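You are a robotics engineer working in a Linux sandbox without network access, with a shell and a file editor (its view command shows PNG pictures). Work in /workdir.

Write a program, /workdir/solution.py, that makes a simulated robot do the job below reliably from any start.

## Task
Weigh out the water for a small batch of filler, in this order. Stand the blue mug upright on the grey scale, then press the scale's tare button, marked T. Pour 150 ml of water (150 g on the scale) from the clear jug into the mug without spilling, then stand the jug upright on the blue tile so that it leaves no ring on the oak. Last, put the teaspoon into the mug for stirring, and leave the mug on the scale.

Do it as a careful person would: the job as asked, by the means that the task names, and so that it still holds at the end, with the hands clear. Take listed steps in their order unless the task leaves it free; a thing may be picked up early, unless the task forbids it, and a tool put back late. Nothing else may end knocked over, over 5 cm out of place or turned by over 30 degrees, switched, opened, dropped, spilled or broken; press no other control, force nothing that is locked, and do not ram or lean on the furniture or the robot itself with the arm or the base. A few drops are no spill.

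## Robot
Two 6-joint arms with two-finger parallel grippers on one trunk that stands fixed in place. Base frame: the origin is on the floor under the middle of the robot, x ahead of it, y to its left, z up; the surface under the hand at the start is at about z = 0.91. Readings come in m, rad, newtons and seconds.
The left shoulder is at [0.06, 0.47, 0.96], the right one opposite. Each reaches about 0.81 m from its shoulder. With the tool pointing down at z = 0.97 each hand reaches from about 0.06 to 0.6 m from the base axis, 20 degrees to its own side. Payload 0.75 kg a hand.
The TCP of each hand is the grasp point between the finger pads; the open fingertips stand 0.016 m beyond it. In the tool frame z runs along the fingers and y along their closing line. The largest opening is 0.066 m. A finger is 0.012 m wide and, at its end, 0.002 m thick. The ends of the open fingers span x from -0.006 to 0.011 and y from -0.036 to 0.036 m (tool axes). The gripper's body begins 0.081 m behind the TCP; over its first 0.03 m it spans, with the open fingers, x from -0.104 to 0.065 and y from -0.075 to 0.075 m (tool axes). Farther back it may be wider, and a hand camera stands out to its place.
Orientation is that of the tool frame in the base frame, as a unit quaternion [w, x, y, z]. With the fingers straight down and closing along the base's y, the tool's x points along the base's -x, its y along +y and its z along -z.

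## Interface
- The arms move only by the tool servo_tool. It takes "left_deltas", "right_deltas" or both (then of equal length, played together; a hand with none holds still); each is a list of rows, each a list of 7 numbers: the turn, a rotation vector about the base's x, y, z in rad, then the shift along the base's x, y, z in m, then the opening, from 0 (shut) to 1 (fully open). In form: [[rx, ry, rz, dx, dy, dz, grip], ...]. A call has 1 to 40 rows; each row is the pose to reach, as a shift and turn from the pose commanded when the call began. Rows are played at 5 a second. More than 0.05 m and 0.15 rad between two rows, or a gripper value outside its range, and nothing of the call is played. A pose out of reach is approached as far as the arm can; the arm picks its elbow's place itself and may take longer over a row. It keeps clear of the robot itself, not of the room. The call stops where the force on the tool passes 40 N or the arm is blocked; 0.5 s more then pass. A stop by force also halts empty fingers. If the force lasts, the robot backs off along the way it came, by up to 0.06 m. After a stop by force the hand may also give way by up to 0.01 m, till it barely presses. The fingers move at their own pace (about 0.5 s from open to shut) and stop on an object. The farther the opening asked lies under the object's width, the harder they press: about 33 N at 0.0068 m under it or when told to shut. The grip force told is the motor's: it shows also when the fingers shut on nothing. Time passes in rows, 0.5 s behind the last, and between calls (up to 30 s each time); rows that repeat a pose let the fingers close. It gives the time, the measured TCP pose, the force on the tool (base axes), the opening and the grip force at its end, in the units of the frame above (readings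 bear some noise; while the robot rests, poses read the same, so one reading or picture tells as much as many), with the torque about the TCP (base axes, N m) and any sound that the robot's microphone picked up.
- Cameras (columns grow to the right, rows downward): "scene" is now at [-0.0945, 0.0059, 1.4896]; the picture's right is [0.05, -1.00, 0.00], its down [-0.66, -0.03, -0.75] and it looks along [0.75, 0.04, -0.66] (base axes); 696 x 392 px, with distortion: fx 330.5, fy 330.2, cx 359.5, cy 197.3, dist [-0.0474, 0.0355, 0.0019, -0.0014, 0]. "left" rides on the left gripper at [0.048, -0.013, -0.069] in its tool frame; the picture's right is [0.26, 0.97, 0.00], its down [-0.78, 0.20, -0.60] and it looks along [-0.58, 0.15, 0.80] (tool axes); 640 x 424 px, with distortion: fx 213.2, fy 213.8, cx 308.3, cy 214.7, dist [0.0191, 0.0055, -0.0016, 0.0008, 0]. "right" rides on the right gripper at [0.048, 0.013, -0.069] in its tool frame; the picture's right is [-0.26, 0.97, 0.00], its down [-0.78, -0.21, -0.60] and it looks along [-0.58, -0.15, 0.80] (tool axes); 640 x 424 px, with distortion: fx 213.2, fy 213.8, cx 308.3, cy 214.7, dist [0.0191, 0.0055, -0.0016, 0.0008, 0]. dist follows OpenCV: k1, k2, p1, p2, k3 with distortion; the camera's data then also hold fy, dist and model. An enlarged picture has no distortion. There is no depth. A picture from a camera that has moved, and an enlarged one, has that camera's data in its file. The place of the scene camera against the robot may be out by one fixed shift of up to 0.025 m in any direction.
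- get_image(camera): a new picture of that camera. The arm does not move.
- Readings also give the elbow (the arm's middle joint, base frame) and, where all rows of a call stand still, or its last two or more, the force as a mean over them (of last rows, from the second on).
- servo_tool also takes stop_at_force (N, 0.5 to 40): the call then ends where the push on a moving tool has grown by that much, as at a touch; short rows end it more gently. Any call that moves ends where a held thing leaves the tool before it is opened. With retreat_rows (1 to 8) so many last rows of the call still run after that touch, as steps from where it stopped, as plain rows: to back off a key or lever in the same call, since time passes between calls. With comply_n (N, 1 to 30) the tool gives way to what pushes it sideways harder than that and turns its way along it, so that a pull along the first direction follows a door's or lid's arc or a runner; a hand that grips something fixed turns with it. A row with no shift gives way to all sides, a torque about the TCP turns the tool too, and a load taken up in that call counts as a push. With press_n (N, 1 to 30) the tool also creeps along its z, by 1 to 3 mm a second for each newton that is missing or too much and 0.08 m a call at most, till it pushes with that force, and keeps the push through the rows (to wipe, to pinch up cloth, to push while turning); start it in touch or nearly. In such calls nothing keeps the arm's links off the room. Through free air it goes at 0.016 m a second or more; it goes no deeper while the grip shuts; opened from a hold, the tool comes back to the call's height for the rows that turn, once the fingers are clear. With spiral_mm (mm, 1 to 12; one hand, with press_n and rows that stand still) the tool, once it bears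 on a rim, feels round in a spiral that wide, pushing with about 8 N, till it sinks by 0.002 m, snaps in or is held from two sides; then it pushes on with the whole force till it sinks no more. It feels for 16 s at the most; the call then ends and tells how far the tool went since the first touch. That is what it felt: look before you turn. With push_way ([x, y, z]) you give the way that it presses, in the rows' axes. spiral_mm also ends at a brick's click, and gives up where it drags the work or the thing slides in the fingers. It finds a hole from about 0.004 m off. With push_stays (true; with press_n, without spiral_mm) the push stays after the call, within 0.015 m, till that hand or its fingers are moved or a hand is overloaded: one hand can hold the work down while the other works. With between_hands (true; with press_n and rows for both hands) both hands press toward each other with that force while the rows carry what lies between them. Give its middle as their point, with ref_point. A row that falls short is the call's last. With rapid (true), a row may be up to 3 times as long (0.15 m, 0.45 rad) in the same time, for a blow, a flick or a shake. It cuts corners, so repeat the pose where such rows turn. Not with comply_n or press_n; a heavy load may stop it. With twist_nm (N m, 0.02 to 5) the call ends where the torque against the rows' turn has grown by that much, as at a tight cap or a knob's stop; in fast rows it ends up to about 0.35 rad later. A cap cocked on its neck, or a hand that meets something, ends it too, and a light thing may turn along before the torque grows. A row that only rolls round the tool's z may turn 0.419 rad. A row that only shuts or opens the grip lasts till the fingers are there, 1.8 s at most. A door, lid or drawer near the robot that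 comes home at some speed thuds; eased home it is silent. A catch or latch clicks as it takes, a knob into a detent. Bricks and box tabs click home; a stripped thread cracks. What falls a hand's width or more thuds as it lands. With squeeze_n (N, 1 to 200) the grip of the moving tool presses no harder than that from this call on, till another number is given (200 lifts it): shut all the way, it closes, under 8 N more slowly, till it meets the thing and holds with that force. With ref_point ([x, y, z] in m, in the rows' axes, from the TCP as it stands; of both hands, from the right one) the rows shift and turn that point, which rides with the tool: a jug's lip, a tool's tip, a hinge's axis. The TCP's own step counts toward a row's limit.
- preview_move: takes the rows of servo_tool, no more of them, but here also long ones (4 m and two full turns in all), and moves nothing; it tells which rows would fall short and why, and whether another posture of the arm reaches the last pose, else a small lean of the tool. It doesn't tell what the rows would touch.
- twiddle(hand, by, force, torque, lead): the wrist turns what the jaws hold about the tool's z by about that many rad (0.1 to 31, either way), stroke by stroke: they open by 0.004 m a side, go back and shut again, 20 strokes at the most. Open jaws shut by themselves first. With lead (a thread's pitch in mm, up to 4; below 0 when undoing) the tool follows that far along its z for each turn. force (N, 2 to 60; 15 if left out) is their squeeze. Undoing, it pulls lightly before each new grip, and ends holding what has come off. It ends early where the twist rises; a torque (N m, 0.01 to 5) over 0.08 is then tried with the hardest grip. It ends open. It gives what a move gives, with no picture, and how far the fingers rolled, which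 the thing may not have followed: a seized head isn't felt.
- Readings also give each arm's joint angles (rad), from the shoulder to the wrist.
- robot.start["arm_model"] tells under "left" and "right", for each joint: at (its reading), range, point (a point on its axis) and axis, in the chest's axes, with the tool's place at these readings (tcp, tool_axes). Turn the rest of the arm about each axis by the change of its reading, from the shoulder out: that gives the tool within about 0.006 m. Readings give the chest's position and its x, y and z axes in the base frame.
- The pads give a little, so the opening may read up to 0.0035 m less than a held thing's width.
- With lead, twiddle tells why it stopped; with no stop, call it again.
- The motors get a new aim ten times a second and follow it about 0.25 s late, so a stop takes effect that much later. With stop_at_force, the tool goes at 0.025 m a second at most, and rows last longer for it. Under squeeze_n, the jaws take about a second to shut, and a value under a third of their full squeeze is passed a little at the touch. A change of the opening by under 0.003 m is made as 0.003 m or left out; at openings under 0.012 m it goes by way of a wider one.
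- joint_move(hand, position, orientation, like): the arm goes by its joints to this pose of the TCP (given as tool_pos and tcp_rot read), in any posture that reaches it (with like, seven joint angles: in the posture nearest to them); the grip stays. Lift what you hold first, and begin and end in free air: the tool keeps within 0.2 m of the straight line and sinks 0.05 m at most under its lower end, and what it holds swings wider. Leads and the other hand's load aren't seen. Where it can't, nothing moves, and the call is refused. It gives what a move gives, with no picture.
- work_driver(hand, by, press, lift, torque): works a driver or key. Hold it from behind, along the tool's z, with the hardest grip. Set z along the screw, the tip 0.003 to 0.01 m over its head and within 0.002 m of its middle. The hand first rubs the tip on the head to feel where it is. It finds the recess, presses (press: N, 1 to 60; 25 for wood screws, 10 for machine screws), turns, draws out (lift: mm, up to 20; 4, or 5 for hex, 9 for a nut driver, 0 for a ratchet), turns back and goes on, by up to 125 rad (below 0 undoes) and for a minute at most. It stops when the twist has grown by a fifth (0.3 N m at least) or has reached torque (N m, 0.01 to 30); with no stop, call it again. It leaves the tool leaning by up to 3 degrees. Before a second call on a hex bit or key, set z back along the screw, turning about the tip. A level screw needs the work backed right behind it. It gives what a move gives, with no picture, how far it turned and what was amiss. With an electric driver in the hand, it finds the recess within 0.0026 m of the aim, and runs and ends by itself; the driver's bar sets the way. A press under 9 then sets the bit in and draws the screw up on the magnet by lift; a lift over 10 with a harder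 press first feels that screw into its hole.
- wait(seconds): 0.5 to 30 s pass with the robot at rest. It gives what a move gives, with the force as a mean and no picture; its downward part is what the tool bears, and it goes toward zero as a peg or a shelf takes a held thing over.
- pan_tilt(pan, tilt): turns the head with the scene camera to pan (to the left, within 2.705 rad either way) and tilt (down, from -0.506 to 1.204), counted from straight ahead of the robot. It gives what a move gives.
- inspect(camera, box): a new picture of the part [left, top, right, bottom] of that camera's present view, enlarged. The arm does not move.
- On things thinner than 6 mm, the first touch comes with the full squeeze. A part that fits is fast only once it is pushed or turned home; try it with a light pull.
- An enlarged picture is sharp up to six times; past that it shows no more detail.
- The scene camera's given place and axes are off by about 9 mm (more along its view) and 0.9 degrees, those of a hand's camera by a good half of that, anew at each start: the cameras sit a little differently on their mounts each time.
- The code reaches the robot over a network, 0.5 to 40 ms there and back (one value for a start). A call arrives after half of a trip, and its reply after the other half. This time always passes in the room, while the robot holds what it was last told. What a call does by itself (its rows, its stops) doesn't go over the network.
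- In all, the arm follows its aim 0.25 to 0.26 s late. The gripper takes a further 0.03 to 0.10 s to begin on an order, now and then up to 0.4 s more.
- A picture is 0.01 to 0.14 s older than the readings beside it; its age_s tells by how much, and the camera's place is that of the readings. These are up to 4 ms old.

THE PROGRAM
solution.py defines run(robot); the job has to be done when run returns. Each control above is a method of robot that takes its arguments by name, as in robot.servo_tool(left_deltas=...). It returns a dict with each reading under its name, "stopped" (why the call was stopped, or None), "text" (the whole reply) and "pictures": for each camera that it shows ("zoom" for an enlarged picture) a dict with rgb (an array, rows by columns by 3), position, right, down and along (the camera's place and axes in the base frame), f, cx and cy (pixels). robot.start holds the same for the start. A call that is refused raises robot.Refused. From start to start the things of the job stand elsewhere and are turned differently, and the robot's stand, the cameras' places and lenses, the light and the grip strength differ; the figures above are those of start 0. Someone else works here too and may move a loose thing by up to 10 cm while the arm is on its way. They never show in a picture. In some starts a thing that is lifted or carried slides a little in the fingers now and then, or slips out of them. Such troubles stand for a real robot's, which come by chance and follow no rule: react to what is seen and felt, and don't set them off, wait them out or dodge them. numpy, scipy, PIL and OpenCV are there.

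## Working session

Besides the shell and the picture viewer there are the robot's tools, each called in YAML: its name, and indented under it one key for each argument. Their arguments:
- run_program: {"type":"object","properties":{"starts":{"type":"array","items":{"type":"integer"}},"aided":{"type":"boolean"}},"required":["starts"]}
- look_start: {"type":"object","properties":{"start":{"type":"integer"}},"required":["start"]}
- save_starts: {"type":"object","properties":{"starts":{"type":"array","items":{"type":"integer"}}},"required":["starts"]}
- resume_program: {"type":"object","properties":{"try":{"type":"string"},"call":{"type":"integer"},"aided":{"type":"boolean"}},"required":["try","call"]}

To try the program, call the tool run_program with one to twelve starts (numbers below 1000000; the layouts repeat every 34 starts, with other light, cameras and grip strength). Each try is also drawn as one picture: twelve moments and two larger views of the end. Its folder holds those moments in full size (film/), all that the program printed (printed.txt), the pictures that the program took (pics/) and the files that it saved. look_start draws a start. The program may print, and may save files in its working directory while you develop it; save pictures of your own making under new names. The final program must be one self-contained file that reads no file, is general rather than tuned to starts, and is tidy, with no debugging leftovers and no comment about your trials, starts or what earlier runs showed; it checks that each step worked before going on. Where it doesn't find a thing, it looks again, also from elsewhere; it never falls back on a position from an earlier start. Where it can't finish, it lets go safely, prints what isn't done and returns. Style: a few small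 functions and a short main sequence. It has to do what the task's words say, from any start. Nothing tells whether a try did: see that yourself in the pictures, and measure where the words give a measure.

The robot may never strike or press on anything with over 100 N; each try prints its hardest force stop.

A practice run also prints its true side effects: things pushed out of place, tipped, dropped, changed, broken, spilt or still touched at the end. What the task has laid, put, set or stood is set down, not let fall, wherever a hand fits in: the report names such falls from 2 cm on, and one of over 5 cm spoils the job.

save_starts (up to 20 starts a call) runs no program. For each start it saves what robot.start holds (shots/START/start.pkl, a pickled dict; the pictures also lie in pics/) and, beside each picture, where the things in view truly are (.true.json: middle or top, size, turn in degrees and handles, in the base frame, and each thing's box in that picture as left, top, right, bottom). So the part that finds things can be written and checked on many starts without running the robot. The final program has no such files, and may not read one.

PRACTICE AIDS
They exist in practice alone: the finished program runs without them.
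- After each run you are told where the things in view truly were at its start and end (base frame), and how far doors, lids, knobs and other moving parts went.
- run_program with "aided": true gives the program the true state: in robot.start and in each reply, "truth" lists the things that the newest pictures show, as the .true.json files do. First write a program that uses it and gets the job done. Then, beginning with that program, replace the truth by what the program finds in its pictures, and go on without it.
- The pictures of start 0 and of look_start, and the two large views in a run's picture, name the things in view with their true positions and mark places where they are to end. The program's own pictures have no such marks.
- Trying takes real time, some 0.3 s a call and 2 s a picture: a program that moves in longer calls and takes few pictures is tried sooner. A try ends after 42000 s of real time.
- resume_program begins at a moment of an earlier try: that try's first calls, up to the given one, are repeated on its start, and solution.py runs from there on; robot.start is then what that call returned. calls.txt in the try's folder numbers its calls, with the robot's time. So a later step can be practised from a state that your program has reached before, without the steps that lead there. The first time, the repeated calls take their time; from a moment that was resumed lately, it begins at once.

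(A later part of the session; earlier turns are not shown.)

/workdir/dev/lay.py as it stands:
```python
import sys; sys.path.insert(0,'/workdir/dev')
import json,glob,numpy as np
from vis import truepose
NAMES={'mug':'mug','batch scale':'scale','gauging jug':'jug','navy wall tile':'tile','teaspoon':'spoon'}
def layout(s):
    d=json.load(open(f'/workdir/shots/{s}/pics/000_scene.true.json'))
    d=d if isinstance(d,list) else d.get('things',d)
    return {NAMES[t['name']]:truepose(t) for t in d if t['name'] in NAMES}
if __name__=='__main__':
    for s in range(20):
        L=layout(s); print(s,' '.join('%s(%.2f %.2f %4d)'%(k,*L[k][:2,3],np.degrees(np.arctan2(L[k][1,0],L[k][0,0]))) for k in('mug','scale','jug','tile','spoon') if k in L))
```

```bash
cd /workdir; cat parts/p7.py
```

```text
# ------------------------------------------------------------------------------------- handling

def look_round(arm):
    """Bring a free hand to two views of the table and yield at each."""
    side = np.sign(SHOULDER[arm.side][1])
    ahead = outward(arm, arm.table.things.get('scale', flat(0.55, 0, 0)))
    arm.opening = WIDEST
    for swing in (0.0, 0.5 * side):
        arm.travel(tool(put(flat(*SHOULDER[arm.side][:2], ahead - swing / 2), [0.42, 0, 0.225]), ahead + swing, 1.15), 0.02)
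        yield arm.look()


def seek(table, name):
    """Look for a thing near its last place, else anywhere, else with the hands' cameras; True if it was found."""
    if name in table.things and table.update(name) or table.search(name, table):
        return True
    for arm in table.arms:
        if not arm.load:
            found = any(table.search(name, arm) for _ in look_round(arm))
            arm.park()
            if found:
                return True
    return False


def find(table, name):
    if not seek(table, name):
        raise Trouble(f'the {name} was not found')


def confirm(arm, name):
    """With the hand close to a thing, make sure that it is still where the map has it."""
    pose = arm.table.things[name]
    views = [arm.table.zoom(hull_of(name, pose, 0.045), name), arm.look()]
    shares = [(view, share) for view in views for share in [match(view, name, pose)] if share is not None]
    faint = shares and np.mean([share for _, share in shares + shares[:1]]) < 0.3
    if faint or any(share < 0.55 and strayed(view, name, pose, share) for view, share in shares[:1]):
        raise Trouble(f'the {name} is no longer where it was')
    return views


def take(arm, name, grasp):
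    """Close in on a thing, grip it and lift it."""
    things, pose = arm.table.things, arm.table.things[name] @ grasp.pose
    arm.opening, arm.climb = grasp.opening, grasp.climb
    arm.travel(hover(pose))
    views = confirm(arm, name)
    if name in HANDLE:
        turned = spin(views, name, things[name], 0.09)
        if abs(gap(things[name], turned)[5]) > 0.16:
            things[name] = turned
            raise Trouble(f'the handle of the {name} points elsewhere')
    arm.follow([backed(pose, 0.035, arm.climb)], 0.01)
    confirm(arm, name)
    if name == 'spoon':
        arm.descend(pose)
        arm.relax()
        arm.grip(grasp.opening)
    else:
        arm.follow([pose], 0.01)
    confirm(arm, name)
    arm.grip(0)
    if not 0.001 < arm.width() < 0.018:
        arm.grip(grasp.opening)
        raise Trouble(f'the {arm.side} hand has missed the {name}')
    arm.home = things.pop(name)
    arm.load, arm.hold = name, inv(grasp.pose) if name == 'spoon' else inv(arm.pose()) @ arm.home
    arm.hoist()
    if name in RADIUS and (arm.pose() @ arm.hold)[2, 2] < np.cos(0.4):
        raise Slid(f'the {name} hangs askew in the {arm.side} hand')


def release(arm, opening):
    arm.load = None
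    arm.relax()
    arm.grip(opening)
    arm.follow([backed(arm.pose(), 0.075, arm.climb)], 0.01, 0.03)
    arm.climb = 1


def set_down(arm, place, support=None, within=None):
    """Stand the load at a place and let go; given a distance within, set it again where it is farther off."""
    table, name = arm.table, arm.load
    arm.travel(shift(z=0.02) @ place @ inv(arm.hold))
    if support:
        confirm(arm, support)
    if arm.track() > 0.012:
        arm.travel(shift(z=0.02) @ place @ inv(arm.hold))
    for again in (True, True, False):
        arm.descend(place @ inv(arm.hold))
        if not (again and within) or abs((arm.pose() @ arm.hold)[2, 3] - place[2, 3]) > 0.008:
            break
        view = table.zoom(hull_of(name, place, 0.04))
        seen, share = refine(view, name, place, [0.006, 0.006, 0, 0.04, 0.04, 0.05], [7, 4, 3, 2, 2])
        if share < 0.4 or size((seen - place)[:2, 3]) < within:
            break
        arm.hold = inv(arm.pose()) @ seen
        arm.relax()
        arm.follow([shift(z=0.016) @ arm.pose()], 0.008, 0.006)
    table.things[name] = place
    release(arm, 0.034)


def turn_handle(table, name, grasp):
    """Lift a vessel by its rim and set it down again so that the nearer arm can take its handle with this grasp."""
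    arm = min(table.arms, key=lambda arm: size(table.things[name][:3, 3] - SHOULDER[arm.side]))
    places = handy_places(arm, name, grasp)
    change = gap(table.things[name], places[0][0])
    if size(change[:3]) < 0.02 and size(change[3:]) < 0.3:
        return

    def turnings(arm, hold):
        return islice((entry for entry in placings(arm, name, hold, places, 'table') if entry[0] > 0.002), 6)

    plan = top(grips([arm], name, ['rim', 'far rim'], [turnings]))[2]
    if plan:
        take(arm, name, plan[1])
        set_down(arm, best(turnings(arm, arm.hold), f'turn the {name}'))
        arm.park()
        find(table, name)


def fetch(table, name, kinds, uses):
    """Get a thing into a hand, held in one of these ways so that it can be put to these uses. Gives the arm."""
    for arm in table.arms:
        if arm.load == name:
            return arm
    find(table, name)
    options = list(grips(table.arms, name, kinds, uses))
    if name in HANDLE and top(options)[0] < 0.01:
        turn_handle(table, name, grasps(name, kinds[0])[0][0])
        options = grips(table.arms, name, kinds, uses)
    arm, grasp = best(options, f'take the {name}')
    take(arm, name, grasp)
    return arm


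def read_scale(table, eyes, clearness=0.78):
    """The grams on the display, read by the first eye that can; that eye is put first."""
    scale, cameras = table.things['scale'], []
    for eye in list(eyes):
        view = eye.zoom(display_corners(scale, 0.016), finest=2500)
        share, grams = read_display(view, scale)
        if share > clearness and grams > table.grams - 8:
            eyes.sort(key=lambda other: other is not eye)
            return grams
        cameras.append(view.camera[:3, 3])
    table.blind_spots += cameras
    raise Trouble("the scale can't be read")


def watch(arm, busy):
    """Bring a free hand to where its camera sees the display well, clear of these balls. Gives the reading."""
    arm.opening = WIDEST
    for clearness in (0.88, 0.86, 0.83, 0.78):
        arm.travel(best(lookouts(arm, busy), 'see the display'), 0.02)
        arm.look()
        with suppress(Trouble):
            return read_scale(arm.table, [arm], clearness)
    raise Trouble("the scale can't be read")


def weigh(table):
    """Read the scale while both hands are free and parked, by a hand's camera if the head can't."""
    with suppress(Trouble):
        return read_scale(table, [table])
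    arm = max(table.arms, key=lambda arm: sum(top(lookouts(arm, arm.other().balls()))[:2]))
    grams = watch(arm, arm.other().balls())
    arm.park()
    return grams


def stream(arm, pose_at, tilt, eyes):
    """Tilt the jug on steadily and tip it back just in time. Gives the steepest tilt.

    The flow is kept brisk to the end, since a slow one runs down the outside of the jug.
    """
    table, before, pause = arm.table, arm.table.grams, np.inf
    pace = np.clip((TARGET - before) / 15, 0.5, 1)
    try:
        while pause > 0.92:
            tilt += pace * TILT_STEP
            if tilt > 1.6:
                raise Trouble('the jug has run dry')
            arm.play([arm.joints_for(pose_at(tilt))])
            if pause == np.inf:
                arm.settle(0.005)
            table.grams = read_scale(table, eyes)
            if table.grams > before + 1:
                pause = ((TARGET - table.grams) / pace - AFTERFLOW) / EBB
        time.sleep(max(pause, 0))
    finally:
        if arm.load:
            arm.play([arm.joints_for(pose_at(tilt - back)) for back in (0.11, 0.2)])
    return tilt


# ---------------------------------------------------------------------------------------- steps

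def survey(table):
    """find the things"""
    for arm in table.arms:
        arm.park()
    table.face()
    for name in ('scale', 'mug', 'jug', 'tile'):
        find(table, name)
        if name in ('scale', 'tile') and table.views:
            table.level()
    table.search('cup', table)
    table.search('spoon', table)
    for arm in table.arms:
        list(look_round(arm))
        arm.park()


def stand_mug(table):
    """stand the mug on the scale"""
    find(table, 'scale')
    if not stands_on(table, 'mug'):
        arm = fetch(table, 'mug', ['handle', 'rim'], [scale_places])
        set_down(arm, best(scale_places(arm, arm.hold), 'reach the scale'), 'scale')
        arm.park()
    if not stands_on(table, 'mug'):
        raise Trouble('the mug is not on the scale')


def stands_on(table, name, inset=0.029):
    """True if a vessel's middle lies over its base, at least this far from the edge."""
    find(table, name)
    return lies_on(BASE[name], table.things[BASE[name]], table.things[name][:3, 3], inset)


def tare(table):
    """tare the scale"""
    stand_mug(table)
    for push in (2.5, 5, 9):
        arm, pose = best(presses(table.arms, table.things), 'press the tare button')
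        arm.opening = 0
        arm.travel(backed(pose, 0.05))
        confirm(arm, 'scale')
        arm.follow([shift(z=0.014) @ pose])
        confirm(arm, 'scale')
        arm.descend(pose, push)
        arm.follow([shift(z=0.02) @ pose, backed(pose, 0.07)], within=0.03)
        arm.park()
        if weigh(table) == 0:
            return
    raise Trouble('the scale does not show zero')


def pour(table):
    """pour the water"""
    find(table, 'mug')
    arm = fetch(table, 'jug', ['loop'], [pours, tile_places])
    find(table, 'mug')
    way, lip, busy = best(watched_pours(arm), 'pour')
    eyes, steepest = [table, arm], 0.6

    def pose_at(tilt):
        return pouring(arm, way, lip, tilt) @ inv(arm.hold)

    if busy is not None:
        watch(arm.other(), busy)
        eyes.insert(0, arm.other())
    arm.travel(pose_at(0))
    confirm(arm, 'mug')
    arm.check_hold()
    try:
        arm.follow([pose_at(tilt) for tilt in (0.2, 0.4, 0.55)], 0.012)
        table.grams, table.wet = read_scale(table, eyes), True
        while table.grams < TARGET - 5:
            arm.check_hold()
            arm.follow([pose_at(max(steepest - 0.12, 0.6))], 0.012, 0.003)
            steepest = stream(arm, pose_at, max(steepest - 0.1, 0.6), eyes)
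            table.reply = table.robot.wait(seconds=1.5)
            table.grams = read_scale(table, eyes)
    finally:
        if arm.load:
            tilt = np.arccos(min((arm.pose() @ arm.hold)[2, 2], 1))
            arm.follow([pose_at(tilt * k) for k in (0.8, 0.6, 0.4, 0.2, 0)], within=0.01)
    if busy is not None:
        arm.other().park()


def stand_jug(table):
    """stand the jug on the tile"""
    find(table, 'tile')
    allowance = np.zeros(2)
    for _ in range(3):
        if 'jug' in table.things and stands_on(table, 'jug', 0.0325):
            return
        arm = fetch(table, 'jug', ['loop'], [tile_places])
        place = best(tile_places(arm, arm.hold), 'reach the tile')
        set_down(arm, shift(*allowance) @ place, 'tile', 0.0025)
        arm.park()
        find(table, 'jug')
        allowance = np.clip(allowance + 0.6 * (place - table.things['jug'])[:2, 3], -0.005, 0.005)
    if not stands_on(table, 'jug'):
        raise Trouble('the jug is not on the tile')


def add_spoon(table):
    """put the teaspoon into the mug"""
    find(table, 'mug')
    if 'spoon' not in table.things and bears_spoon(table) and not seek(table, 'spoon'):
        return
    arm = fetch(table, 'spoon', ['stem'], [dips])
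    pose = best(dips(arm, arm.hold), 'reach into the mug')
    arm.travel(shift(z=0.11) @ pose)
    confirm(arm, 'mug')
    try:
        for height in (0.11, 0.085, 0.06, 0.03, 0):
            arm.follow([shift(z=height) @ pose], 0.008, 0.004)
    except Trouble:
        arm.follow([shift(z=0.11) @ pose], 0.01, 0.02)
        raise
    release(arm, 0.024)
    arm.park()
    if not (bears_spoon(table) and stands_on(table, 'mug')):
        raise Trouble('the spoon is not in the mug')


def bears_spoon(table):
    return weigh(table) > table.grams + 12


def put_back(arm):
    """Stand the load where it came from; a wet jug goes on the tile.

    A vessel that has swung so far that the hand would have to point upward is left to rock onto its foot.
    """
    table, name = arm.table, arm.load
    arm.track()
    arm.hoist()
    if name == 'jug' and table.wet:
        set_down(arm, best(tile_places(arm, arm.hold), 'reach the tile'), 'tile', 0.0025)
    else:
        lean = max(np.arcsin((arm.home @ inv(arm.hold))[2, 2]) - 0.05, 0)
        set_down(arm, arm.home @ shift(-0.036) @ rot('y', -lean) @ shift(0.036))
        table.things[name] = arm.home


def recover(table, trouble):
    """Put back what is held, but for a wet jug that sits firmly, clear the hands away and map the table anew."""
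    for arm in table.arms:
        if arm.load and (isinstance(trouble, Slid) or not (arm.load == 'jug' and table.wet)):
            put_back(arm)
        elif not arm.load and arm.pose()[2, 3] < TABLE + 0.2:
            release(arm, max(arm.opening, 0.03))
        if not arm.load:
            arm.park()
    for name in list(table.things):
        if not table.update(name):
            table.search(name, table)


def let_go(arm):
    """Put down what is still held, in its place if there is a way and else right below, and clear the hand away."""
    for _ in range(2):
        with suppress(Exception):
            if arm.load:
                put_back(arm)
    with suppress(Exception):
        if arm.load:
            arm.descend(shift(z=-arm.headroom()) @ arm.pose())
    with suppress(Exception):
        if arm.load or arm.pose()[2, 3] < TABLE + 0.2:
            release(arm, 0.034)
        arm.park()


def attempt(step, table):
    """Try a step a few times; True once it is done."""
    last = None
    for _ in range(8):
        try:
            if last:
                recover(table, last)
            step(table)
            return True
        except Exception as trouble:
            print(f'Trying to {step.__doc__}: {trouble}.')
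            last = trouble
    return False


def run(robot):
    table = Table(robot)
    for side in ('left', 'right'):
        Arm(robot, side, table)
    steps = [survey, stand_mug, tare, pour, stand_jug, add_spoon]
    while steps and attempt(steps[0], table):
        del steps[0]
    if steps:
        for arm in table.arms:
            let_go(arm)
        print('Not done:', '; '.join(step.__doc__ for step in steps))
    else:
        print(f'Done, with {table.grams} g of water in the mug.')
```

```bash
cd /workdir; cat parts/p5.py; cat parts/p4.py
```

```text
def skin(name):
    """Points all over a thing, in its own frame."""
    if name == 'spoon':
        return np.vstack([SPOON_BOWL[::3], SPOON_SIDE[::3] * [1, 0, 1]])
    foot, top = WALL[name]
    rings = [arc(foot + (top - foot) * k + 0.001, HEIGHT[name] * k, 17) for k in np.linspace(0, 1, 9)]
    return np.vstack(rings + [HANDLE[name][::2] * [1.07, 1, 1]])


SKIN = {name: skin(name) for name in ('mug', 'jug', 'spoon')}


class Arm:
    """One arm. Its poses are true poses in the map; it makes up for its own drift, sag and friction."""

    def __init__(self, robot, side, table):
        self.robot, self.side, self.table = robot, side, table
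        self.sent = self.reading()
        self.goal, self.sag, self.slack = solve(side, self.sent), np.zeros(6), np.zeros(6)
        self.drift, self.offset = Drift(side), np.zeros(6)
        self.opening, self.climb, self.load, self.hold = self.width(), 1, None, np.eye(4)
        self.home, self.wide = None, View(robot.start['pictures'][side])
        self.wide.camera = inv(self.sent) @ self.wide.camera
        self.mount = find_mount(self.wide, self.opening)
        table.arms.append(self)

    def other(self):
        return next(arm for arm in self.table.arms if arm is not self)

    def read(self, name):
        return self.table.reply[f'{self.side}_{name}']

    def width(self):
        return self.read('grip_width')

    def reading(self):
        pose = shift(*self.read('tool_pos'))
        pose[:3, :3] = Rotation.from_quat(np.roll(self.read('tcp_rot'), -1)).as_matrix()
        return pose

    def pose(self, joints=None):
        joints = solve(self.side, self.reading()) if joints is None else joints
        return nudge(links(self.side, joints)[2], self.drift.mean(joints))

    def joints_for(self, pose):
        rough = solve(self.side, nudge(pose, -self.offset), REACH)
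        return solve(self.side, nudge(pose, -self.drift.mean(rough)), REACH)

    def balls(self, pose=None, opening=None):
        """Balls that enclose the fingers (the first eight), the hand and the forearm."""
        pose, opening = self.pose() if pose is None else pose, self.width() if opening is None else opening
        fingers = FINGER + [0, opening / 2, 0, 0]
        local = np.vstack([fingers, fingers * [1, -1, 1, 1], GRIPPER])
        elbow, wrist, _ = links(self.side, solve(self.side, pose))
        forearm = np.c_[np.linspace(wrist[:3, 3], elbow[:3, 3], 7)[1:], np.full(6, 0.04)]
        return np.vstack([np.c_[put(pose, local[:, :3]), local[:, 3]], forearm])

    def ease(self, poses):
        """How far these poses lie within the arm's reach and its joints' limits, a radian counting as 0.1 m."""
        poses = [nudge(pose, -self.offset) for pose in poses]
        joints = np.array([solve(self.side, pose, REACH) for pose in poses])
        spare = REACH - max(size(wrist_of(self.side, pose)) for pose in poses)
        limits = np.c_[np.delete((joints - LOWEST) * [1, 1, 1, 1, 2.5, 1], 2, 1), HIGHEST - joints]
        return min(max(spare - 0.01, min(spare, spare / 3)), 0.1 * limits.min())

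    def room(self, poses, things, opening, touched=(), load=None, hold=None):
        """The least margin over these poses, up to 0.035 m. Fingers and load may meet what is touched."""
        least = min(self.ease(poses), 0.035)
        if least < -0.01:
            return least
        balls = np.array([self.balls(pose, opening) for pose in poses])
        ends, rest = balls[:, :8].reshape(-1, 4), balls[:, 8:].reshape(-1, 4)
        if load:
            points = np.vstack([put(pose @ hold, SKIN[load]) for pose in poses])
            ends = np.vstack([ends, np.c_[points, np.zeros(len(points))]])
        low = rest if 'table' in touched else np.vstack([ends, rest])
        things = dict(without(things, load), trunk=flat(-0.05, 0, 0))
        return min(least, clearance(rest, things), clearance(ends, without(things, *touched)),
                   (low[:, 2] - low[:, 3]).min() - TABLE)

    def play(self, goals, push=0.0, stops=2):
        """Move through these joint positions, bearing down with push newtons.

        A vessel is carried in short stretches, since a change of the opening tells that it has slid.
        Near full stretch friction alone can trip the force limit; there the move goes on after so many stops.
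        """
        aims, lift, stride = [self.sent], WEIGHT.get(self.load, 0) - push, 3 if self.load in RADIUS else 40
        for goal in goals:
            self.slack, self.goal = np.clip(self.slack + 4 * (goal - self.goal), -FRICTION, FRICTION), goal
            lead = self.sag + self.slack + lift * levers(self.side, goal)[2] / STIFFNESS
            joints = np.clip(goal + lead, LOWEST - 0.03, HIGHEST + 0.02)
            aims += between(aims[-1], links(self.side, joints)[2], 0.045, 0.14)
        for first in range(1, len(aims), stride):
            part, width = aims[first:first + stride], self.width()
            rows = [np.r_[np.roll(gap(self.sent, aim), 3), min(1, self.opening / WIDEST)].tolist() for aim in part]
            reply = self.table.reply = self.robot.servo_tool(**{self.side + '_deltas': rows})
            self.sent, stopped = part[-1], reply['stopped'] or ('out of reach' if 'out of reach' in reply['text'] else '')
            if stopped:
                self.sent = self.reading()
                self.relax()
            if self.load and (self.width() < 0.001 or 'left the' in stopped):
                name, self.load = self.load, None
                self.relax()
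                raise Trouble(f'the {name} has slipped out of the {self.side} hand')
            if self.load and abs(self.width() - width) > 0.0012:
                self.relax()
                raise Slid(f'the {self.load} has slid in the {self.side} hand')
            if 'force' in stopped and stops and size(wrist_of(self.side, self.sent)) > REACH - 0.025:
                return self.play(goals[size(np.array(goals) - self.goal).argmin():], push, stops - 1)
            if stopped:
                raise Stopped(f'the {self.side} arm was {stopped}')

    def descend(self, pose, push=0.0):
        """Come down from just above a pose until the hand or its load bears; a halt higher up may be mere friction."""
        self.follow([shift(z=0.014) @ pose], 0.006)
        try:
            halts = 0
            for height in np.arange(0.006, -0.036, -0.004):
                before = self.reading()[2, 3]
                self.play([self.joints_for(shift(z=height) @ pose)], stops=int(height > 0))
                firm = self.read('force')[2] > 15
                halts = halts + 1 if before - self.reading()[2, 3] < (0.0028 if firm else 0.0012) else 0
                if height < 0 and halts > max(self.pose()[2, 3] - pose[2, 3], 0) / 0.003:
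                    break
            if push:
                self.play([self.goal], push, 0)
        except (Stopped, Slid):
            if self.pose()[2, 3] > pose[2, 3] + 0.01:
                raise

    def relax(self):
        """Take the place where the arm is as its goal."""
        self.goal, self.slack = solve(self.side, self.reading()), np.zeros(6)

    def settle(self, within=0.0015):
        """Work off what the soft joints still lack of their goal."""
        for _ in range(5):
            miss = gap(self.reading(), links(self.side, self.goal)[2])
            if size(miss[:3]) < within and size(miss[3:]) < 10 * within:
                return
            lack = self.goal - solve(self.side, self.reading())
            onward = self.slack * np.sign(lack) > 0.8 * FRICTION
            self.sag = np.clip(self.sag + 0.9 * lack * (onward | (np.abs(lack) > FRICTION)), -0.09, 0.09)
            self.slack = np.where(np.abs(lack) > 0.002, np.sign(lack) * FRICTION, self.slack)
            self.play([self.goal])

    def follow(self, poses, step=0.015, within=0.0015):
        """Move on straight lines through these poses."""
        way = [self.pose(self.goal)]
        for pose in poses:
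            way += between(way[-1], pose, step, 4 * step)
        self.play([self.joints_for(pose) for pose in way[1:]])
        self.settle(within)

    def free_ways(self, target):
        """Ways to a pose by the joints, lower ones first; the spoon rises away from the edge."""
        start = self.pose(self.goal)
        for slope, rise in product((0.8, 0) if self.load else [0], (0, 0.004, 0.025, 0.05, 0.08, 0.12, 0.16)):
            ends, top = [], max(start[2, 3], target[2, 3]) + rise
            for pose in (start, target):
                lift = min(top - pose[2, 3], 0.02 * (rise > 0) + 2 * rise)
                aside = target[:2, 3] - pose[:2, 3] if slope else SHOULDER[self.side][:2] - pose[:2, 3]
                ends.append(shift(*((slope or 0.35) * lift * aside / (size(aside) + 1e-9)), lift) @ pose)
            first, last = (np.clip(self.joints_for(pose), LOWEST + 0.1, HIGHEST - 0.1) for pose in ends)
            count = int(max(np.abs(last - first)[:3].sum() / 0.07, np.abs(last - first).max() / 0.12)) + 2
            across = [self.pose(joints) for joints in np.linspace(first, last, count)]
            yield between(start, ends[0]) * (rise > 0) + across + between(ends[1], target)

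    def low_ways(self, target):
        """Ways for a vessel, upright and just clear of what is below. Those come first on which it could fall least."""
        start, ways = self.pose(self.goal), []
        direct = gap(start, target)
        across = np.cross(direct[:3], [0, 0, 1]) / (size(direct[:2]) + 1e-9)
        for share, bow, twist in product((0.1, 0.5, 0.9), (0, -0.04, 0.04, -0.08, 0.08, -0.13, 0.13, -0.19, 0.19), (0, -0.35, 0.35)):
            via = nudge(nudge(start, share * direct), np.r_[bow * across, 0, 0, twist])
            if bow and (via @ self.hold)[0, 3] < WORKTOP[0][0] + 0.05:
                continue
            poses = np.array([start] + between(start, via, 0.015, 0.06) + between(via, target, 0.015, 0.06))
            points, index = np.array([put(pose @ self.hold, SKIN[self.load]) for pose in poses]), np.arange(len(poses))
            margin = np.minimum(0.004 + 0.007 * np.minimum(index, index[::-1]), 0.028)
            clear = poses[:, 2, 3] + 0.022 - hanging(points, self.table.things, margin[:, None]).min(1)
            for rise in (0, 0.02, 0.05, 0.1):
                needs = np.r_[start[2, 3], clear[1:-1] + rise, target[2, 3]]
                heights = (needs - 0.015 * np.abs(index[:, None] - index)).max(1)
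                lifts = np.min([heights, needs[0] + 0.025 * index, needs[-1] + 0.025 * index[::-1]], 0) - poses[:, 2, 3]
                falls = np.maximum(points[..., 2].min(1) + lifts - TABLE - 0.015, 0.007)
                ways.append((falls.sum() + 0.1 * abs(twist), [shift(z=lift) @ pose for lift, pose in zip(lifts, poses)]))
        return [way[1:] for _, way in sorted(ways, key=lambda entry: entry[0])]

    def travel(self, target, within=0.003):
        """Go to a pose by the lowest way that keeps clear of everything; a load needs less room below."""
        def room(poses):
            hold = self.hold @ shift(z=0.01)
            return self.room(poses, self.table.things, max(self.width(), self.opening), (), self.load, hold)

        enough = min(0.028, room([self.pose(self.goal)]), room([target])) - 0.004
        most, chosen = -1, None
        for way in self.low_ways(target) if self.load in RADIUS else self.free_ways(target):
            if room(way[::3]) > most and (margin := room(way)) > most:
                goals = [self.joints_for(pose) for pose in way]
                if np.abs(np.diff([self.goal] + goals, axis=0)).max() < 0.5:
                    most, chosen = margin, goals
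            if most > enough:
                break
        if most < min(enough, 0.004):
            raise Trouble(f'the {self.side} arm has no clear way')
        self.play(chosen)
        self.settle(within)

    def grip(self, opening):
        self.opening = opening
        self.play([self.goal])

    def park(self):
        side = np.sign(SHOULDER[self.side][1])
        self.travel(tool([0.3, 0.52 * side, 1.175], 0.15 * side, 1.25), 0.02)

    def view(self, box=None, finest=1e4):
        """A picture from the hand's camera, or an enlarged part of it, with the fingers and the other arm masked."""
        if box is None:
            view = View(self.robot.get_image(camera=self.side)['pictures'][self.side])
        else:
            view = View(self.robot.inspect(camera=self.side, box=box)['pictures']['zoom'], finest)
        view.camera = self.mount
        for side, stretch in product((-1, 1), (((0, 0.005), (0.03, 0.017)), ((0.03, 0.017), (0.05, 0.04), (0.075, 0.05)))):
            view.hide([[0.0025 + across * (0.007 + flare * back), side * (self.width() / 2 + out), 0.018 - back]
                       for back, thick in stretch for out, flare in ((-0.002, 0.25), (thick, 0.05)) for across in (-1, 1)])
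        view.camera = self.pose() @ self.mount
        view.hide_balls(self.other().balls())
        return view

    def zoom(self, points, name=None, finest=450):
        self.wide.camera = self.pose() @ self.mount
        view = self.view(self.wide.box_round(points), finest)
        view.oak = self.wide.oak
        return view

    def look(self):
        """Find the hand's true pose from what its camera sees of the map. Gives the picture."""
        view, joints = self.view(), solve(self.side, self.reading())
        bare = view.mask.copy()
        if self.load:
            view.hide(hull_of(self.load, self.pose() @ self.hold, 0.006))
        motion, spread, matches = register([view], self.table.things, self.pose()[:3, 3], self.drift.covariance(joints))
        if matches >= 50:
            error = gap(self.reading(), inv(motion) @ self.pose())
            self.drift.add(joints, error, 16 * spread + np.diag([0.0008] * 3 + [0.003] * 3) ** 2)
            self.offset = self.drift.mean(joints) * [1, 1, 1, 0, 0, 0]
        view.camera, view.mask, self.wide = self.pose() @ self.mount, bare, view
        view.find_oak()
        return view

    def vessel_hold(self):
        """How the vessel sits in the hand, from its camera and the head's; it may have swung down."""
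        own, hold, most = self.look(), self.hold, 22
        pose, guess = self.pose(), self.pose() @ self.hold
        head, pivot = self.table.zoom(hull_of(self.load, guess, 0.05)), put(pose, [0, 0, 0.005])
        ray, hinge = (pivot - head.camera[:3, 3]) / size(pivot - head.camera[:3, 3]), pose[:3, 1]
        spread = block_diag(0.004 ** 2 * (np.eye(3) - 0.7 * np.outer(ray, ray)),
                            0.045 ** 2 * (np.eye(3) + 4 * np.outer(hinge, hinge)))
        down = hinge * np.sign(np.cross(guess[:3, 3] - pivot, [0, 0, -1]) @ hinge)
        for swing in (0, 0.25, 0.5, 0.8):
            swung = nudge(shift(*pivot), np.r_[0, 0, 0, swing * down]) @ shift(*-pivot) @ guess
            motion, _, matches = register([head, own], {self.load: swung}, pivot, spread)
            if matches > most:
                most, hold = 1.15 * matches, inv(pose) @ motion @ swung
        return hold

    def track(self):
        """Bring a vessel's place in the hand up to date. Gives how far it has moved."""
        if self.load not in RADIUS:
            return 0
        before, self.hold = self.hold, self.vessel_hold()
        return size(put(self.hold, SKIN[self.load]) - put(before, SKIN[self.load])).max()

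    def check_hold(self):
        if self.track() > 0.028:
            raise Slid(f'the {self.load} has slid in the {self.side} hand')

    def headroom(self):
        """How far the load hangs over the table, the scale and the tile."""
        bases = {name: self.table.things[name] for name in BASE.values()}
        return hanging(put(self.pose() @ self.hold, SKIN[self.load]), bases).min()

    def hoist(self):
        """Lift the load clear of what is under it, also if it gives in the fingers meanwhile."""
        for _ in range(3):
            if self.headroom() < 0.01:
                with suppress(Slid):
                    self.follow([shift(z=0.022 - max(self.headroom(), 0)) @ self.pose(self.goal)], 0.008, 0.003)
                self.track()


# ------------------------------------------------------------------------------------- the arms
# The joints are: turn and lean of the shoulder, bend of the elbow, and twist, bend and roll of the wrist.

SHOULDER = dict(left=np.array([0.06, 0.47, 0.96]), right=np.array([0.06, -0.47, 0.96]))
UPPER_ARM, FOREARM, HAND = 0.3058, 0.3, 0.1997
LOWEST, HIGHEST = np.array([[-1.9, -1.3, 0.0, -2.6, 0.15, -3.0], [1.9, 1.38, 2.6, 2.6, 2.17, 3.0]])
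REACH = 0.6
FRICTION = np.array([0.003, 0.013, 0.009, 0.004, 0.004, 0.003])
STIFFNESS = np.array([80, 80, 80, 40, 40, 40])
WIDEST = 0.066
TIP = shift(0.0025, 0, 0.016)
GRIPPER = np.array([[0, y, -0.098, 0.024] for y in (-0.055, -0.02, 0.02, 0.055)]
                   + [[0.048, y, -0.075, 0.019] for y in (-0.013, 0.013)]
                   + [[-0.045, 0, -0.11, 0.03], [-0.08, 0, -0.112, 0.036], [0, 0, -0.14, 0.04], [0, 0, -0.2, 0.045]])
FINGER = np.array([[0.0025, 0.002, 0.011, 0.006], [0.0025, 0.005, -0.005, 0.01], [0.0025, 0.009, -0.028, 0.016],
                   [0.0025, 0.012, -0.058, 0.022]])
# Upright solids: middle along the thing's x, half length, half width, rounding, top.
SOLIDS = dict(mug=[(0, 0, 0, 0.039, 0.095), (0.055, 0.015, 0, 0.008, 0.085)],
              jug=[(0, 0, 0, 0.042, 0.12), (0.06, 0.018, 0, 0.007, 0.11)], cup=[(0, 0, 0, 0.046, 0.115)],
              scale=[(0, 0.065, 0.09, 0.02, 0.019)], tile=[(0, 0.075, 0.0375, 0, 0.008)],
              spoon=[(0, 0.06, 0, 0.013, 0.013)], trunk=[(0, 0, 0.05, 0.15, 0.8)])


def links(side, joints):
    """The poses of elbow, wrist and tool."""
    turn, lean, bend, twist, tip, roll = joints
    elbow = shift(*SHOULDER[side]) @ rot('z', turn) @ rot('y', lean) @ shift(z=UPPER_ARM)
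    wrist = elbow @ rot('y', bend) @ shift(z=FOREARM)
    return elbow, wrist, wrist @ rot('z', twist) @ rot('y', tip) @ rot('z', roll) @ shift(z=HAND)


def wrist_of(side, pose):
    return put(pose, [0, 0, -HAND]) - SHOULDER[side]


def solve(side, pose, reach=UPPER_ARM + FOREARM):
    """The joints for a pose of the tool, or for the nearest that keeps the wrist within reach."""
    wrist = wrist_of(side, pose)
    stretch = min(size(wrist), reach) ** 2 - UPPER_ARM ** 2 - FOREARM ** 2
    bend = np.arccos(np.clip(stretch / (2 * UPPER_ARM * FOREARM), -1, 1))
    lean = heading([wrist[2], size(wrist[:2])]) - heading([UPPER_ARM + FOREARM * np.cos(bend), FOREARM * np.sin(bend)])
    rest = (rot('z', heading(wrist)) @ rot('y', lean + bend)).T @ pose
    return np.array([heading(wrist), lean, bend, heading(rest[:, 2]), np.arccos(np.clip(rest[2, 2], -1, 1)),
                     heading([-rest[2, 0], rest[2, 1]])])


def levers(side, joints):
    """The Jacobian of the tool's pose."""
    elbow, wrist, pose = links(side, joints)
    axes = np.array([[0, 0, 1], elbow[:3, 1], elbow[:3, 1], wrist[:3, 2], (wrist @ rot('z', joints[3]))[:3, 1], pose[:3, 2]])
    arms = pose[:3, 3] - np.array([SHOULDER[side]] * 2 + [elbow[:3, 3]] + [wrist[:3, 3]] * 3)
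    return np.vstack([np.cross(axes, arms).T, axes.T])


def tool(point, azimuth, pitch, roll=0.0):
    """The tool with its fingertips at a point, pitched down; unrolled, its camera is underneath."""
    return shift(*point) @ rot('z', azimuth) @ rot('y', np.pi / 2 + pitch) @ rot('z', roll) @ inv(TIP)


def between(start, end, step=0.02, turn=0.08):
    """Poses on the straight way from start to end."""
    way = gap(start, end)
    count = int(max(size(way[:3]) / step, size(way[3:]) / turn)) + 1
    return [nudge(start, way * (k + 1) / count) for k in range(count)]


def finger_edges(opening):
    lines = []
    for side in (-1, 1):
        def spot(across, back, out=0.0):
            return [0.0025 + across, side * (opening / 2 + out + 0.041 * back), 0.016 - back]

        lines += [np.linspace(spot(-0.0057, 0.003), spot(-0.017, 0.05), 14), np.linspace(spot(-0.003, 0), spot(0.003, 0), 6),
                  np.linspace(spot(0.006, 0.004, 0.0022), spot(0.0146, 0.04, 0.0127), 12)]
        lines += [np.linspace(spot(k * 0.001, 0.024), spot(k * 0.0072, 0.048), 7) for k in (-1, 1)]
    return curves(*lines)


def offsets(points, things):
    """For each solid of the things, how far the points lie beside it and how far above it."""
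    for name, pose in things.items():
        x, y, z = np.moveaxis((points - pose[:3, 3]) @ pose[:3, :3], -1, 0)
        for middle, length, width, rounding, top in SOLIDS[name]:
            yield np.hypot(np.maximum(np.abs(x - middle) - length, 0), np.maximum(np.abs(y) - width, 0)) - rounding, z - top


def clearance(balls, things):
    """The least distance from balls (x, y, z, radius) to the things."""
    distances = [np.hypot(np.maximum(aside, 0), np.maximum(above, 0)) + np.minimum(np.maximum(aside, above), 0)
                 for aside, above in offsets(balls[:, :3], things)]
    return min(((distance - balls[:, 3]).min() for distance in distances), default=np.inf)


def hanging(points, things, margin=0.0):
    """How high the points hang over the table, or over a thing that lies under them or within the margin."""
    drops = [np.where(aside < margin, above, np.inf) for aside, above in offsets(points, things)]
    return np.min(drops + [points[..., 2] - TABLE], axis=0)


class Drift:
    """How far a hand's true pose in the map lies from its reading: a Gaussian process over the joints."""
    SPREAD = np.r_[0.015, 0.025, 0.025, 0.035, 0.035, 0.045, 0.022, 0.016, 0.008, 0.002, 0.002, 0.002]

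    def __init__(self, side):
        self.side, self.seen, self.weights, self.gram = side, [], None, None

    def causes(self, joints):
        """What joint offsets, a shift of the map and a shift of the tool would do to the pose."""
        shifts = np.vstack([np.c_[np.eye(3), links(self.side, joints)[2][:3, :3]], np.zeros((3, 6))])
        return np.c_[levers(self.side, joints), shifts] * self.SPREAD

    def kernel(self, joints, others):
        causes, local = self.causes(joints), np.diag([0.004] * 3 + [0.009] * 3) ** 2
        return np.hstack([causes @ theirs.T + local * np.exp(-size(joints - other) ** 2) for other, theirs, *_ in others])

    def add(self, joints, error, covariance):
        self.seen.append((joints, self.causes(joints), error, covariance))
        self.gram = np.vstack([self.kernel(entry[0], self.seen) for entry in self.seen])
        self.gram += block_diag(*[entry[3] for entry in self.seen])
        self.weights = np.linalg.solve(self.gram, np.concatenate([entry[2] for entry in self.seen]))

    def mean(self, joints):
        return self.kernel(joints, self.seen) @ self.weights if self.seen else np.zeros(6)

    def covariance(self, joints):
        prior = self.kernel(joints, [(joints, self.causes(joints))]) + np.diag([0.0015] * 3 + [0.005] * 3) ** 2
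        if not self.seen:
            return prior
        shared = self.kernel(joints, self.seen)
        return prior - shared @ np.linalg.solve(self.gram, shared.T)


def find_mount(view, opening):
    """Where a hand's camera truly sits on the tool, from the fingers in its picture."""
    edges, steps = finger_edges(opening), grid(*[np.arange(-9, 10) * 0.001] * 3, *[[0]] * 3)
    rough = steps[view.agreement(*view.trace(edges - steps[:, None])).argmax()]
    step, share, *_ = fit_edges([view], lambda x, _: (nudge(view.camera, x), edges), [0.004] * 3 + [0.002] * 3,
                                [5, 3, 2, 2], rough)
    return nudge(view.camera, step) if share > 0.5 else view.camera


def map_edges(things, camera):
    """The edges of the mapped things that a camera can see."""
    parts = []
    for name, pose in things.items():
        edges = edges_of(name, pose, camera)
        for other in RADIUS.keys() & things.keys() - {name}:
            edges[hidden_by(other, things[other], edges[:, :3], camera[:3, 3], 0.003), 2] = 10
        parts.append(edges)
    return np.vstack(parts)


def register(views, things, pivot, covariance):
    """Move the things as one, turning about the pivot, until they match the pictures.

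    Gives that motion, its covariance, and the number of edge points that match.
    """
    random, root, elite = np.random.default_rng(0), np.linalg.cholesky(covariance), np.zeros((1, 6))
    for count, width, blur in ((4000, 1.1, 4), (2000, 0.3, 3), (1500, 0.15, 2), (1000, 0.07, 1.2)):
        tries = np.vstack([elite, random.choice(elite, count) + width * random.normal(size=(count, 6))])
        steps, scores = tries @ root.T, -0.002 * size(tries) ** 2
        for view in views:
            edges = map_edges(things, view.camera)
            edges = edges[(edges[:, 2] < 5) & (put(inv(view.camera), edges[:, :3])[:, 2] > 0.03)][::2]
            if len(edges):
                local = np.c_[edges[:, :3] - pivot, edges[:, 3:]].reshape(-1, 3)
                edges = (local @ Rotation.from_rotvec(-steps[:, 3:]).as_matrix()).reshape(len(tries), -1, 6)
                edges[..., :3] += pivot + steps[:, None, :3]
                scores += view.agreement(*view.trace(edges), blur)
        elite = tries[np.argsort(-scores)[:count // 100]]

    def motion(x):
        return nudge(shift(*pivot), root @ x) @ shift(*-pivot)

    def model(x, i):
        camera = inv(motion(x)) @ views[i].camera
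        return camera, map_edges(things, camera)

    x, share, matches, left = fit_edges(views, model, [2.0] * 6, [4, 3, 3, 2, 2], elite[0])
    return motion(x), root @ left @ root.T, matches * (share > 0.3)
```

```bash
cd /workdir; cat dev/t60.py; cat dev/t61.py; cat dev/test_full.py; cat dev/test_dry.py
```

```text
"""kinematic dry run of all steps with the real planners; optional mover"""
import sys; sys.path.insert(0,'/workdir/dev')
import sol, time
from sol import *
from lay import layout
class Tb:
    def update(s,n): return True
    def search(s,n,e): return True
    def blind(s,c): return 0
class Dummy(Arm):
    def __init__(s,side,table):
        s.side,s.table=side,table; s.drift,s.offset=Drift(side),np.zeros(6); s.load=None; s.hold=np.eye(4); s.mount=shift(.048,0,-.069)
        s.goal=solve(side,tool([0.3,0.52*np.sign(SHOULDER[side][1]),1.175],0,1.25)); s.opening=WIDEST; s.climb=1
    def reading(s): return links(s.side,s.goal)[2]
    def width(s): return max(s.opening,0.006)
    def play(s,goals,*a,**k):
        if s.load in RADIUS and len(goals)>5 and s.table.note:
            f=[1000*(put(links(s.side,g)[2]@s.hold,SKIN[s.load])[:,2].min()-TABLE) for g in goals]
            s.table.out.append('n%d %.0f/%.0f'%(len(f),np.mean(f),max(f))); s.table.falls+=f
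            s.table.paths.append((s.load,[links(s.side,g)[2]@s.hold for g in goals],dict(s.table.things)))
        s.goal=goals[-1]
    def travel(s,t,*a):
        s.table.note=True
        try: Arm.travel(s,t,*a)
        finally: s.table.note=False
    def settle(s,*a): pass
    def descend(s,pose,push=0): s.goal=s.joints_for(pose)
    def look(s): pass
    def track(s): return 0
sol.confirm=lambda *a:[]; sol.spin=lambda v,n,p,*a:p; sol.TARGET=0; sol.read_scale=lambda *a:0; sol.weigh=lambda t:0; sol.bears_spoon=lambda t:True
sol.refine=lambda v,n,p,*a:(p,1)
_take=sol.take
def take(a,n,g):
    a.table.out.append('%s %s p%.2f%s'%(a.side[0],n,np.arcsin(-g.pose[2,2]),' loop%+.2f'%heading(g.pose[:,2]) if not g.climb else '')); _take(a,n,g)
sol.take=take
def overlap(T,name):
    pts=put(T[name],SKIN[name]); return clearance(np.c_[pts,np.zeros(len(pts))],without(T,name))<0.004
def one(job):
    s,seed=job; rng=np.random.default_rng(seed*100+s)
    t=Tb(); t.things=T=layout(s); T['cup']=flat(T['scale'][0,3]+0.19,T['scale'][1,3]-0.09,0)
    if clearance(np.r_[T['cup'][:3,3]+[0,0,.01],.045][None],without(T,'cup'))<0: del T['cup']
    t.arms=[Dummy('left',t),Dummy('right',t)]; t.out=[]; t.falls=[]; t.paths=[]; t.note=False; t.wet=False; t.grams=0; t.zoom=lambda *a:None
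    t.wide=Tb(); t.wide.camera=shift(-.09,0,1.49); t0=time.time(); moved=''
    if seed:
        name=sys.argv[2].split(',')[seed%len(sys.argv[2].split(','))]; old=T[name]
        for _ in range(100):
            a=rng.uniform(0,TURN); d=rng.uniform(0.04,0.1); T[name]=shift(d*np.cos(a),d*np.sin(a))@old@rot('z',rng.uniform(-.25,.25))
            if not overlap(T,name) and T[name][0,3]>0.25: break
        moved='%s(%.3f %.3f %.0f)'%(name,*T[name][:2,3],np.degrees(heading(T[name][:,0])))
    res='ok'
    for step in (stand_mug,tare,pour,stand_jug,add_spoon):
        try: step(t)
        except Trouble as e: res='FAIL %s: %s'%(step.__name__,e); break
    if not seed or res!='ok': print('%2d/%d'%(s,seed),moved,res,', '.join(t.out) if not seed else '','%.0fs'%(time.time()-t0),flush=True)
    return res=='ok',t.falls,t.paths
if __name__=='__main__':
    from multiprocessing import Pool
    import pickle
    seeds=eval(sys.argv[1]); R=Pool(2).map(one,[(s,k) for k in seeds for s in range(20)],1)
    f=np.concatenate([r[1] for r in R]); print(sum(r[0] for r in R),'of',len(R),'falls mean %.0f >50: %.2f >70: %.2f n %.0f'%(f.mean(),(f>50).mean(),(f>70).mean(),len(f)/len(R)))
    pickle.dump(R,open('/tmp/paths.pkl','wb'))
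import sys; sys.path.insert(0,'/workdir/dev')
import pickle
from sol import *
from montage import montage
R=pickle.load(open('/tmp/paths.pkl','rb')); ims=[];names=[]
def px(p): return np.int32(np.c_[(0.55-p[...,1].ravel())*450,(0.92-p[...,0].ravel())*450])
for s in eval(sys.argv[1]):
  for name,poses,things in R[s][2]:
    if name!='jug': continue
    im=np.full((330,400,3),255,np.uint8)
    for n,P in things.items():
        pts=put(P,SKIN[n] if n in SKIN else SCALE_TOP if n=='scale' else TILE_TOP if n=='tile' else arc(.044,0,30))
        for p in px(pts): cv2.circle(im,tuple(map(int,p)),1,(0,0,0),-1)
    for k,P in enumerate(poses):
        h=(P[2,3]-TABLE)/0.1; c=(0,int(200*(1-min(h,1))),int(255*min(h,1)))
        cv2.circle(im,tuple(map(int,px(P[None,:3,3])[0])),18 if k%3==0 or k==len(poses)-1 else 1,c,1)
        if k in(0,len(poses)-1): cv2.line(im,tuple(map(int,px(P[None,:3,3])[0])),tuple(map(int,px(put(P,[[.08,0,0]]))[0])),(255,0,0),2)
    ims.append(im); names.append(str(s))
montage(ims,'dev/m1.png',4,1,names)
import sys; sys.path.insert(0,'/workdir/dev')
import dbg, sol
def run(robot): sol.run(dbg.instrument(robot,'truth' in robot.start))
import sys; sys.path.insert(0,'/workdir/dev')
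import dbg, sol
def run(robot):
    sol.TARGET=0
    sol.run(dbg.instrument(robot,'truth' in robot.start))
```

```bash
cd /workdir; ls runs | tail -8; wc -l runs/047_start10/log.txt; cat dev/dbg.py | head -120
```

```text
041_start35
042_start103
043_start103
044_start87
045_start46
046_start46
047_start10
047_start14
1092 runs/047_start10/log.txt
import sys; sys.path.insert(0,'/workdir/dev')
import sol, numpy as np, cv2, pickle, time
T0=time.time()
from sol import *
np.set_printoptions(precision=1,suppress=True,linewidth=200)
N={'mug':'mug','scale':'batch scale','jug':'gauging jug','tile':'navy wall tile','spoon':'teaspoon'}
def tpose(t):
    c=np.array(t['centre']); yaw=np.radians(t['yaw']); off={'mug':0.019,'gauging jug':0.023}.get(t['name'],0)
    return flat(c[0]-off*np.cos(yaw),c[1]-off*np.sin(yaw),yaw,t['foot_top_z'][0])
def truths(robot): return {t['name']:t for t in robot.get_image(camera='scene').get('truth',[])}
def align(things,tr):
    ns=[n for n in('mug','scale','jug','tile') if N[n] in tr]
    A=np.array([things[n][:2,3] for n in ns]); B=np.array([tpose(tr[N[n]])[:2,3] for n in ns])
    a,b=A-A.mean(0),B-B.mean(0); th=np.arctan2((a[:,0]*b[:,1]-a[:,1]*b[:,0]).sum(),(a*b).sum())
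    return shift(*B.mean(0))@rot('z',th)@shift(*-A.mean(0))
MID=dict(mug=[.019,0,.0475],jug=[.023,0,.06],spoon=[0,0,.007],scale=[0,0,.009],tile=[0,0,.004])
def compare(robot,A,name,P,tag=''):
    t=truths(robot).get(N[name])
    if t: P=A@P; print('   #',tag,name,'belief-truth',1000*(put(P,MID[name])-t['centre']),'yaw %.0f/%.0f tilt %.1f/%.0f'%(np.degrees(heading(P[:,0])),t['yaw'],np.degrees(np.arccos(min(1,P[2,2]))),t['tilt']))

class Spy:
    """logs all calls into log.txt"""
    def __init__(s,robot,n=0):
        s.r,s.start,s.Refused,s.n,s.f=robot,robot.start,robot.Refused,n,open('log.txt','w',buffering=1)
    def note(s,*a): print('  ',*a,file=s.f)
    table=None
    def __getattr__(s,m):
        def call(**k):
            r=getattr(s.r,m)(**k); s.n+=1; line='%d %s'%(s.n,m)
            if 'time' in r: s.t=r['time']; line+=' t%.1f'%r['time']
            if 'camera' in k: line+=' '+k['camera']
            for side in('left','right'):
                if side+'_deltas' in k:
                    line+=' %s n%d p%s F%s w%.1f'%(side[0],len(k[side+'_deltas']),1000*np.array(r[side+'_tool_pos']),np.array(r[side+'_force']),1000*r[side+'_grip_width'])
            if m=='servo_tool' and 'truth' in r and getattr(s,'table',None):
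                for a in s.table.arms:
                    t={t['name']:t for t in r['truth']}.get(N.get(a.load))
                    if t and a.side+'_deltas' in k:
                        P=shift(*r[a.side+'_tool_pos']); P[:3,:3]=Rotation.from_quat(np.roll(r[a.side+'_tcp_rot'],-1)).as_matrix()
                        line+=' H%s t%d f%d'%(np.round(1000*put(inv(P),t['centre'])).astype(int),t['tilt'],1000*t['foot_top_z'][0])
            if r.get('stopped'): line+=' STOP '+str(r['stopped'])+' '+str([(k,v) for k,v in r.items() if 'sound' in k or 'grip_force' in k])
            for l in r.get('text','').split('\n'):
                if 'sound' in l or 'heard' in l: line+=' | '+l
            print(line,file=s.f); return r
        return call
def checkpoint(tag,table,extra=None):
    r=table.robot; objs=[table]+table.arms
    for o in objs: o.robot=None
    views,table.views=table.views,{k:None for k in table.views}; table.tried=None
    pickle.dump((table,extra,r.n),open('ck_%s.pkl'%tag,'wb')); table.views=views
    for o in objs: o.robot=r
    r.note('CHECKPOINT',tag,r.n)
def restore(path,robot):
    table,extra,n=pickle.load(open(path,'rb')); robot=Spy(robot,n)
    for o in [table]+table.arms: o.robot=robot
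    return robot,table,extra
def overlay(view,items,fn,scale=1):
    im=cv2.resize(view.rgb,None,fx=scale,fy=scale)[...,::-1].copy()
    for (name,pose),c in zip(items,[(0,255,0),(0,0,255),(255,0,255),(0,255,255)]*3):
        e=edges_of(name,pose,view.camera); e=e[e[:,2]<5]
        for p in view.project(e[:,:3]): cv2.circle(im,(int((p[0]+.5)*scale),int((p[1]+.5)*scale)),1,c,-1)
    m=cv2.resize(view.mask,im.shape[1::-1],interpolation=0)>0; im[m]=im[m]*0.6+np.array([0,40,0])
    cv2.imwrite(fn,im)

def instrument(robot,aided=False):
    """wrap sol's functions with notes; returns the Spy"""
    spy=robot if isinstance(robot,Spy) else Spy(robot); S={}
    def wrap(obj,name,show=None,before=False):
        f=getattr(obj,name)
        def g(*a,**k):
            if before: spy.note('>>',name,*[x for x in a if isinstance(x,str)])
            r=f(*a,**k)
            if show: spy.note('--',name,show(r,*a))
            return r
        g.__doc__=f.__doc__; setattr(obj,name,g)
    def xy(P): return '(%.0f %.0f %.0f y%.0f t%.0f)'%(*(1000*P[:3,3]),np.degrees(heading(P[:,0])),np.degrees(np.arccos(min(1,P[2,2]))))
    wrap(sol,'match',lambda r,v,n,p:'%s %s'%(n,r and round(r,2)))
    wrap(sol,'read_display',lambda r,*a:'%.2f %d'%r)
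    wrap(sol,'register',lambda r,v,t,p,c:'%s n%d %s'%(list(t) if len(t)==1 else '',r[2],1000*gap(shift(*p),r[0]@shift(*p))))
    wrap(sol,'locate',lambda r,v,n,*a:'%s %s %.2f'%(n,xy(r[0]),r[1]))
    wrap(Table,'search',lambda r,t,n,e:'%s %s'%(n,r and xy(t.things[n])))
    wrap(Table,'update',lambda r,t,n:'%s %s %s'%(n,r,xy(t.things[n])))
    def tr(r,a):
        P=a.pose()@a.hold; o='%.0f '%(1000*r)+xy(P)
        if aided and 'A' in S:
            t=truths(spy).get(N[a.load]); P=S['A']@P
            if t: o+=' ERR %s yaw %.0f tilt %.0f'%(1000*(put(P,MID[a.load])-t['centre']),t['yaw'],t['tilt'])
        return o
    wrap(Arm,'track',tr); wrap(Arm,'descend',lambda r,a,p,*_:1000*gap(p,a.pose()))
    for n in('take','set_down','release','put_back','recover','turn_handle','stream','weigh','watch'): wrap(sol,n,None,True)
    sp=sol.spin
    def spin(views,name,pose,*a):
        r=sp(views,name,pose,*a)
        if len(views)>1: pickle.dump((views,name,pose),open('spin_%d.pkl'%spy.n,'wb')); spy.note('-- spin',name,xy(pose),xy(r))
        return r
    sol.spin=spin
    at=sol.attempt
    def attempt(step,table):
        spy.note('== STEP',step.__doc__,'wall %.0f cpu %.0f'%(time.time()-T0,time.process_time()))
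        if aided and 'A' not in S and len(table.things)>3: S['A']=align(table.things,truths(spy))
        spy.table=table; checkpoint(step.__name__,table); return at(step,table)
    sol.attempt=attempt
    return spy
def resume(robot,run,tag,aided=False):
    spy,table,_=restore('/workdir/runs/%s/ck_%s.pkl'%(run,tag),robot); instrument(spy,aided)
    steps=[survey,stand_mug,tare,pour,stand_jug,add_spoon]; steps=steps[[s.__name__ for s in steps].index(tag):]
    return table,steps
def picture(path):
    import json
    d=json.load(open(path.replace('.png','.json'))); d=d.get('camera',d) if isinstance(d.get('camera'),dict) else d
    d['rgb']=cv2.imread(path)[...,::-1].copy()
    for k in('position','right','down','along','dist'):
        if k in d: d[k]=np.array(d[k])
    return d

def adopt(table,robot):
    for a in table.arms:
        table.reply=robot.start; a.sent=a.reading(); a.relax(); a.opening=a.width(); a.load=None
```

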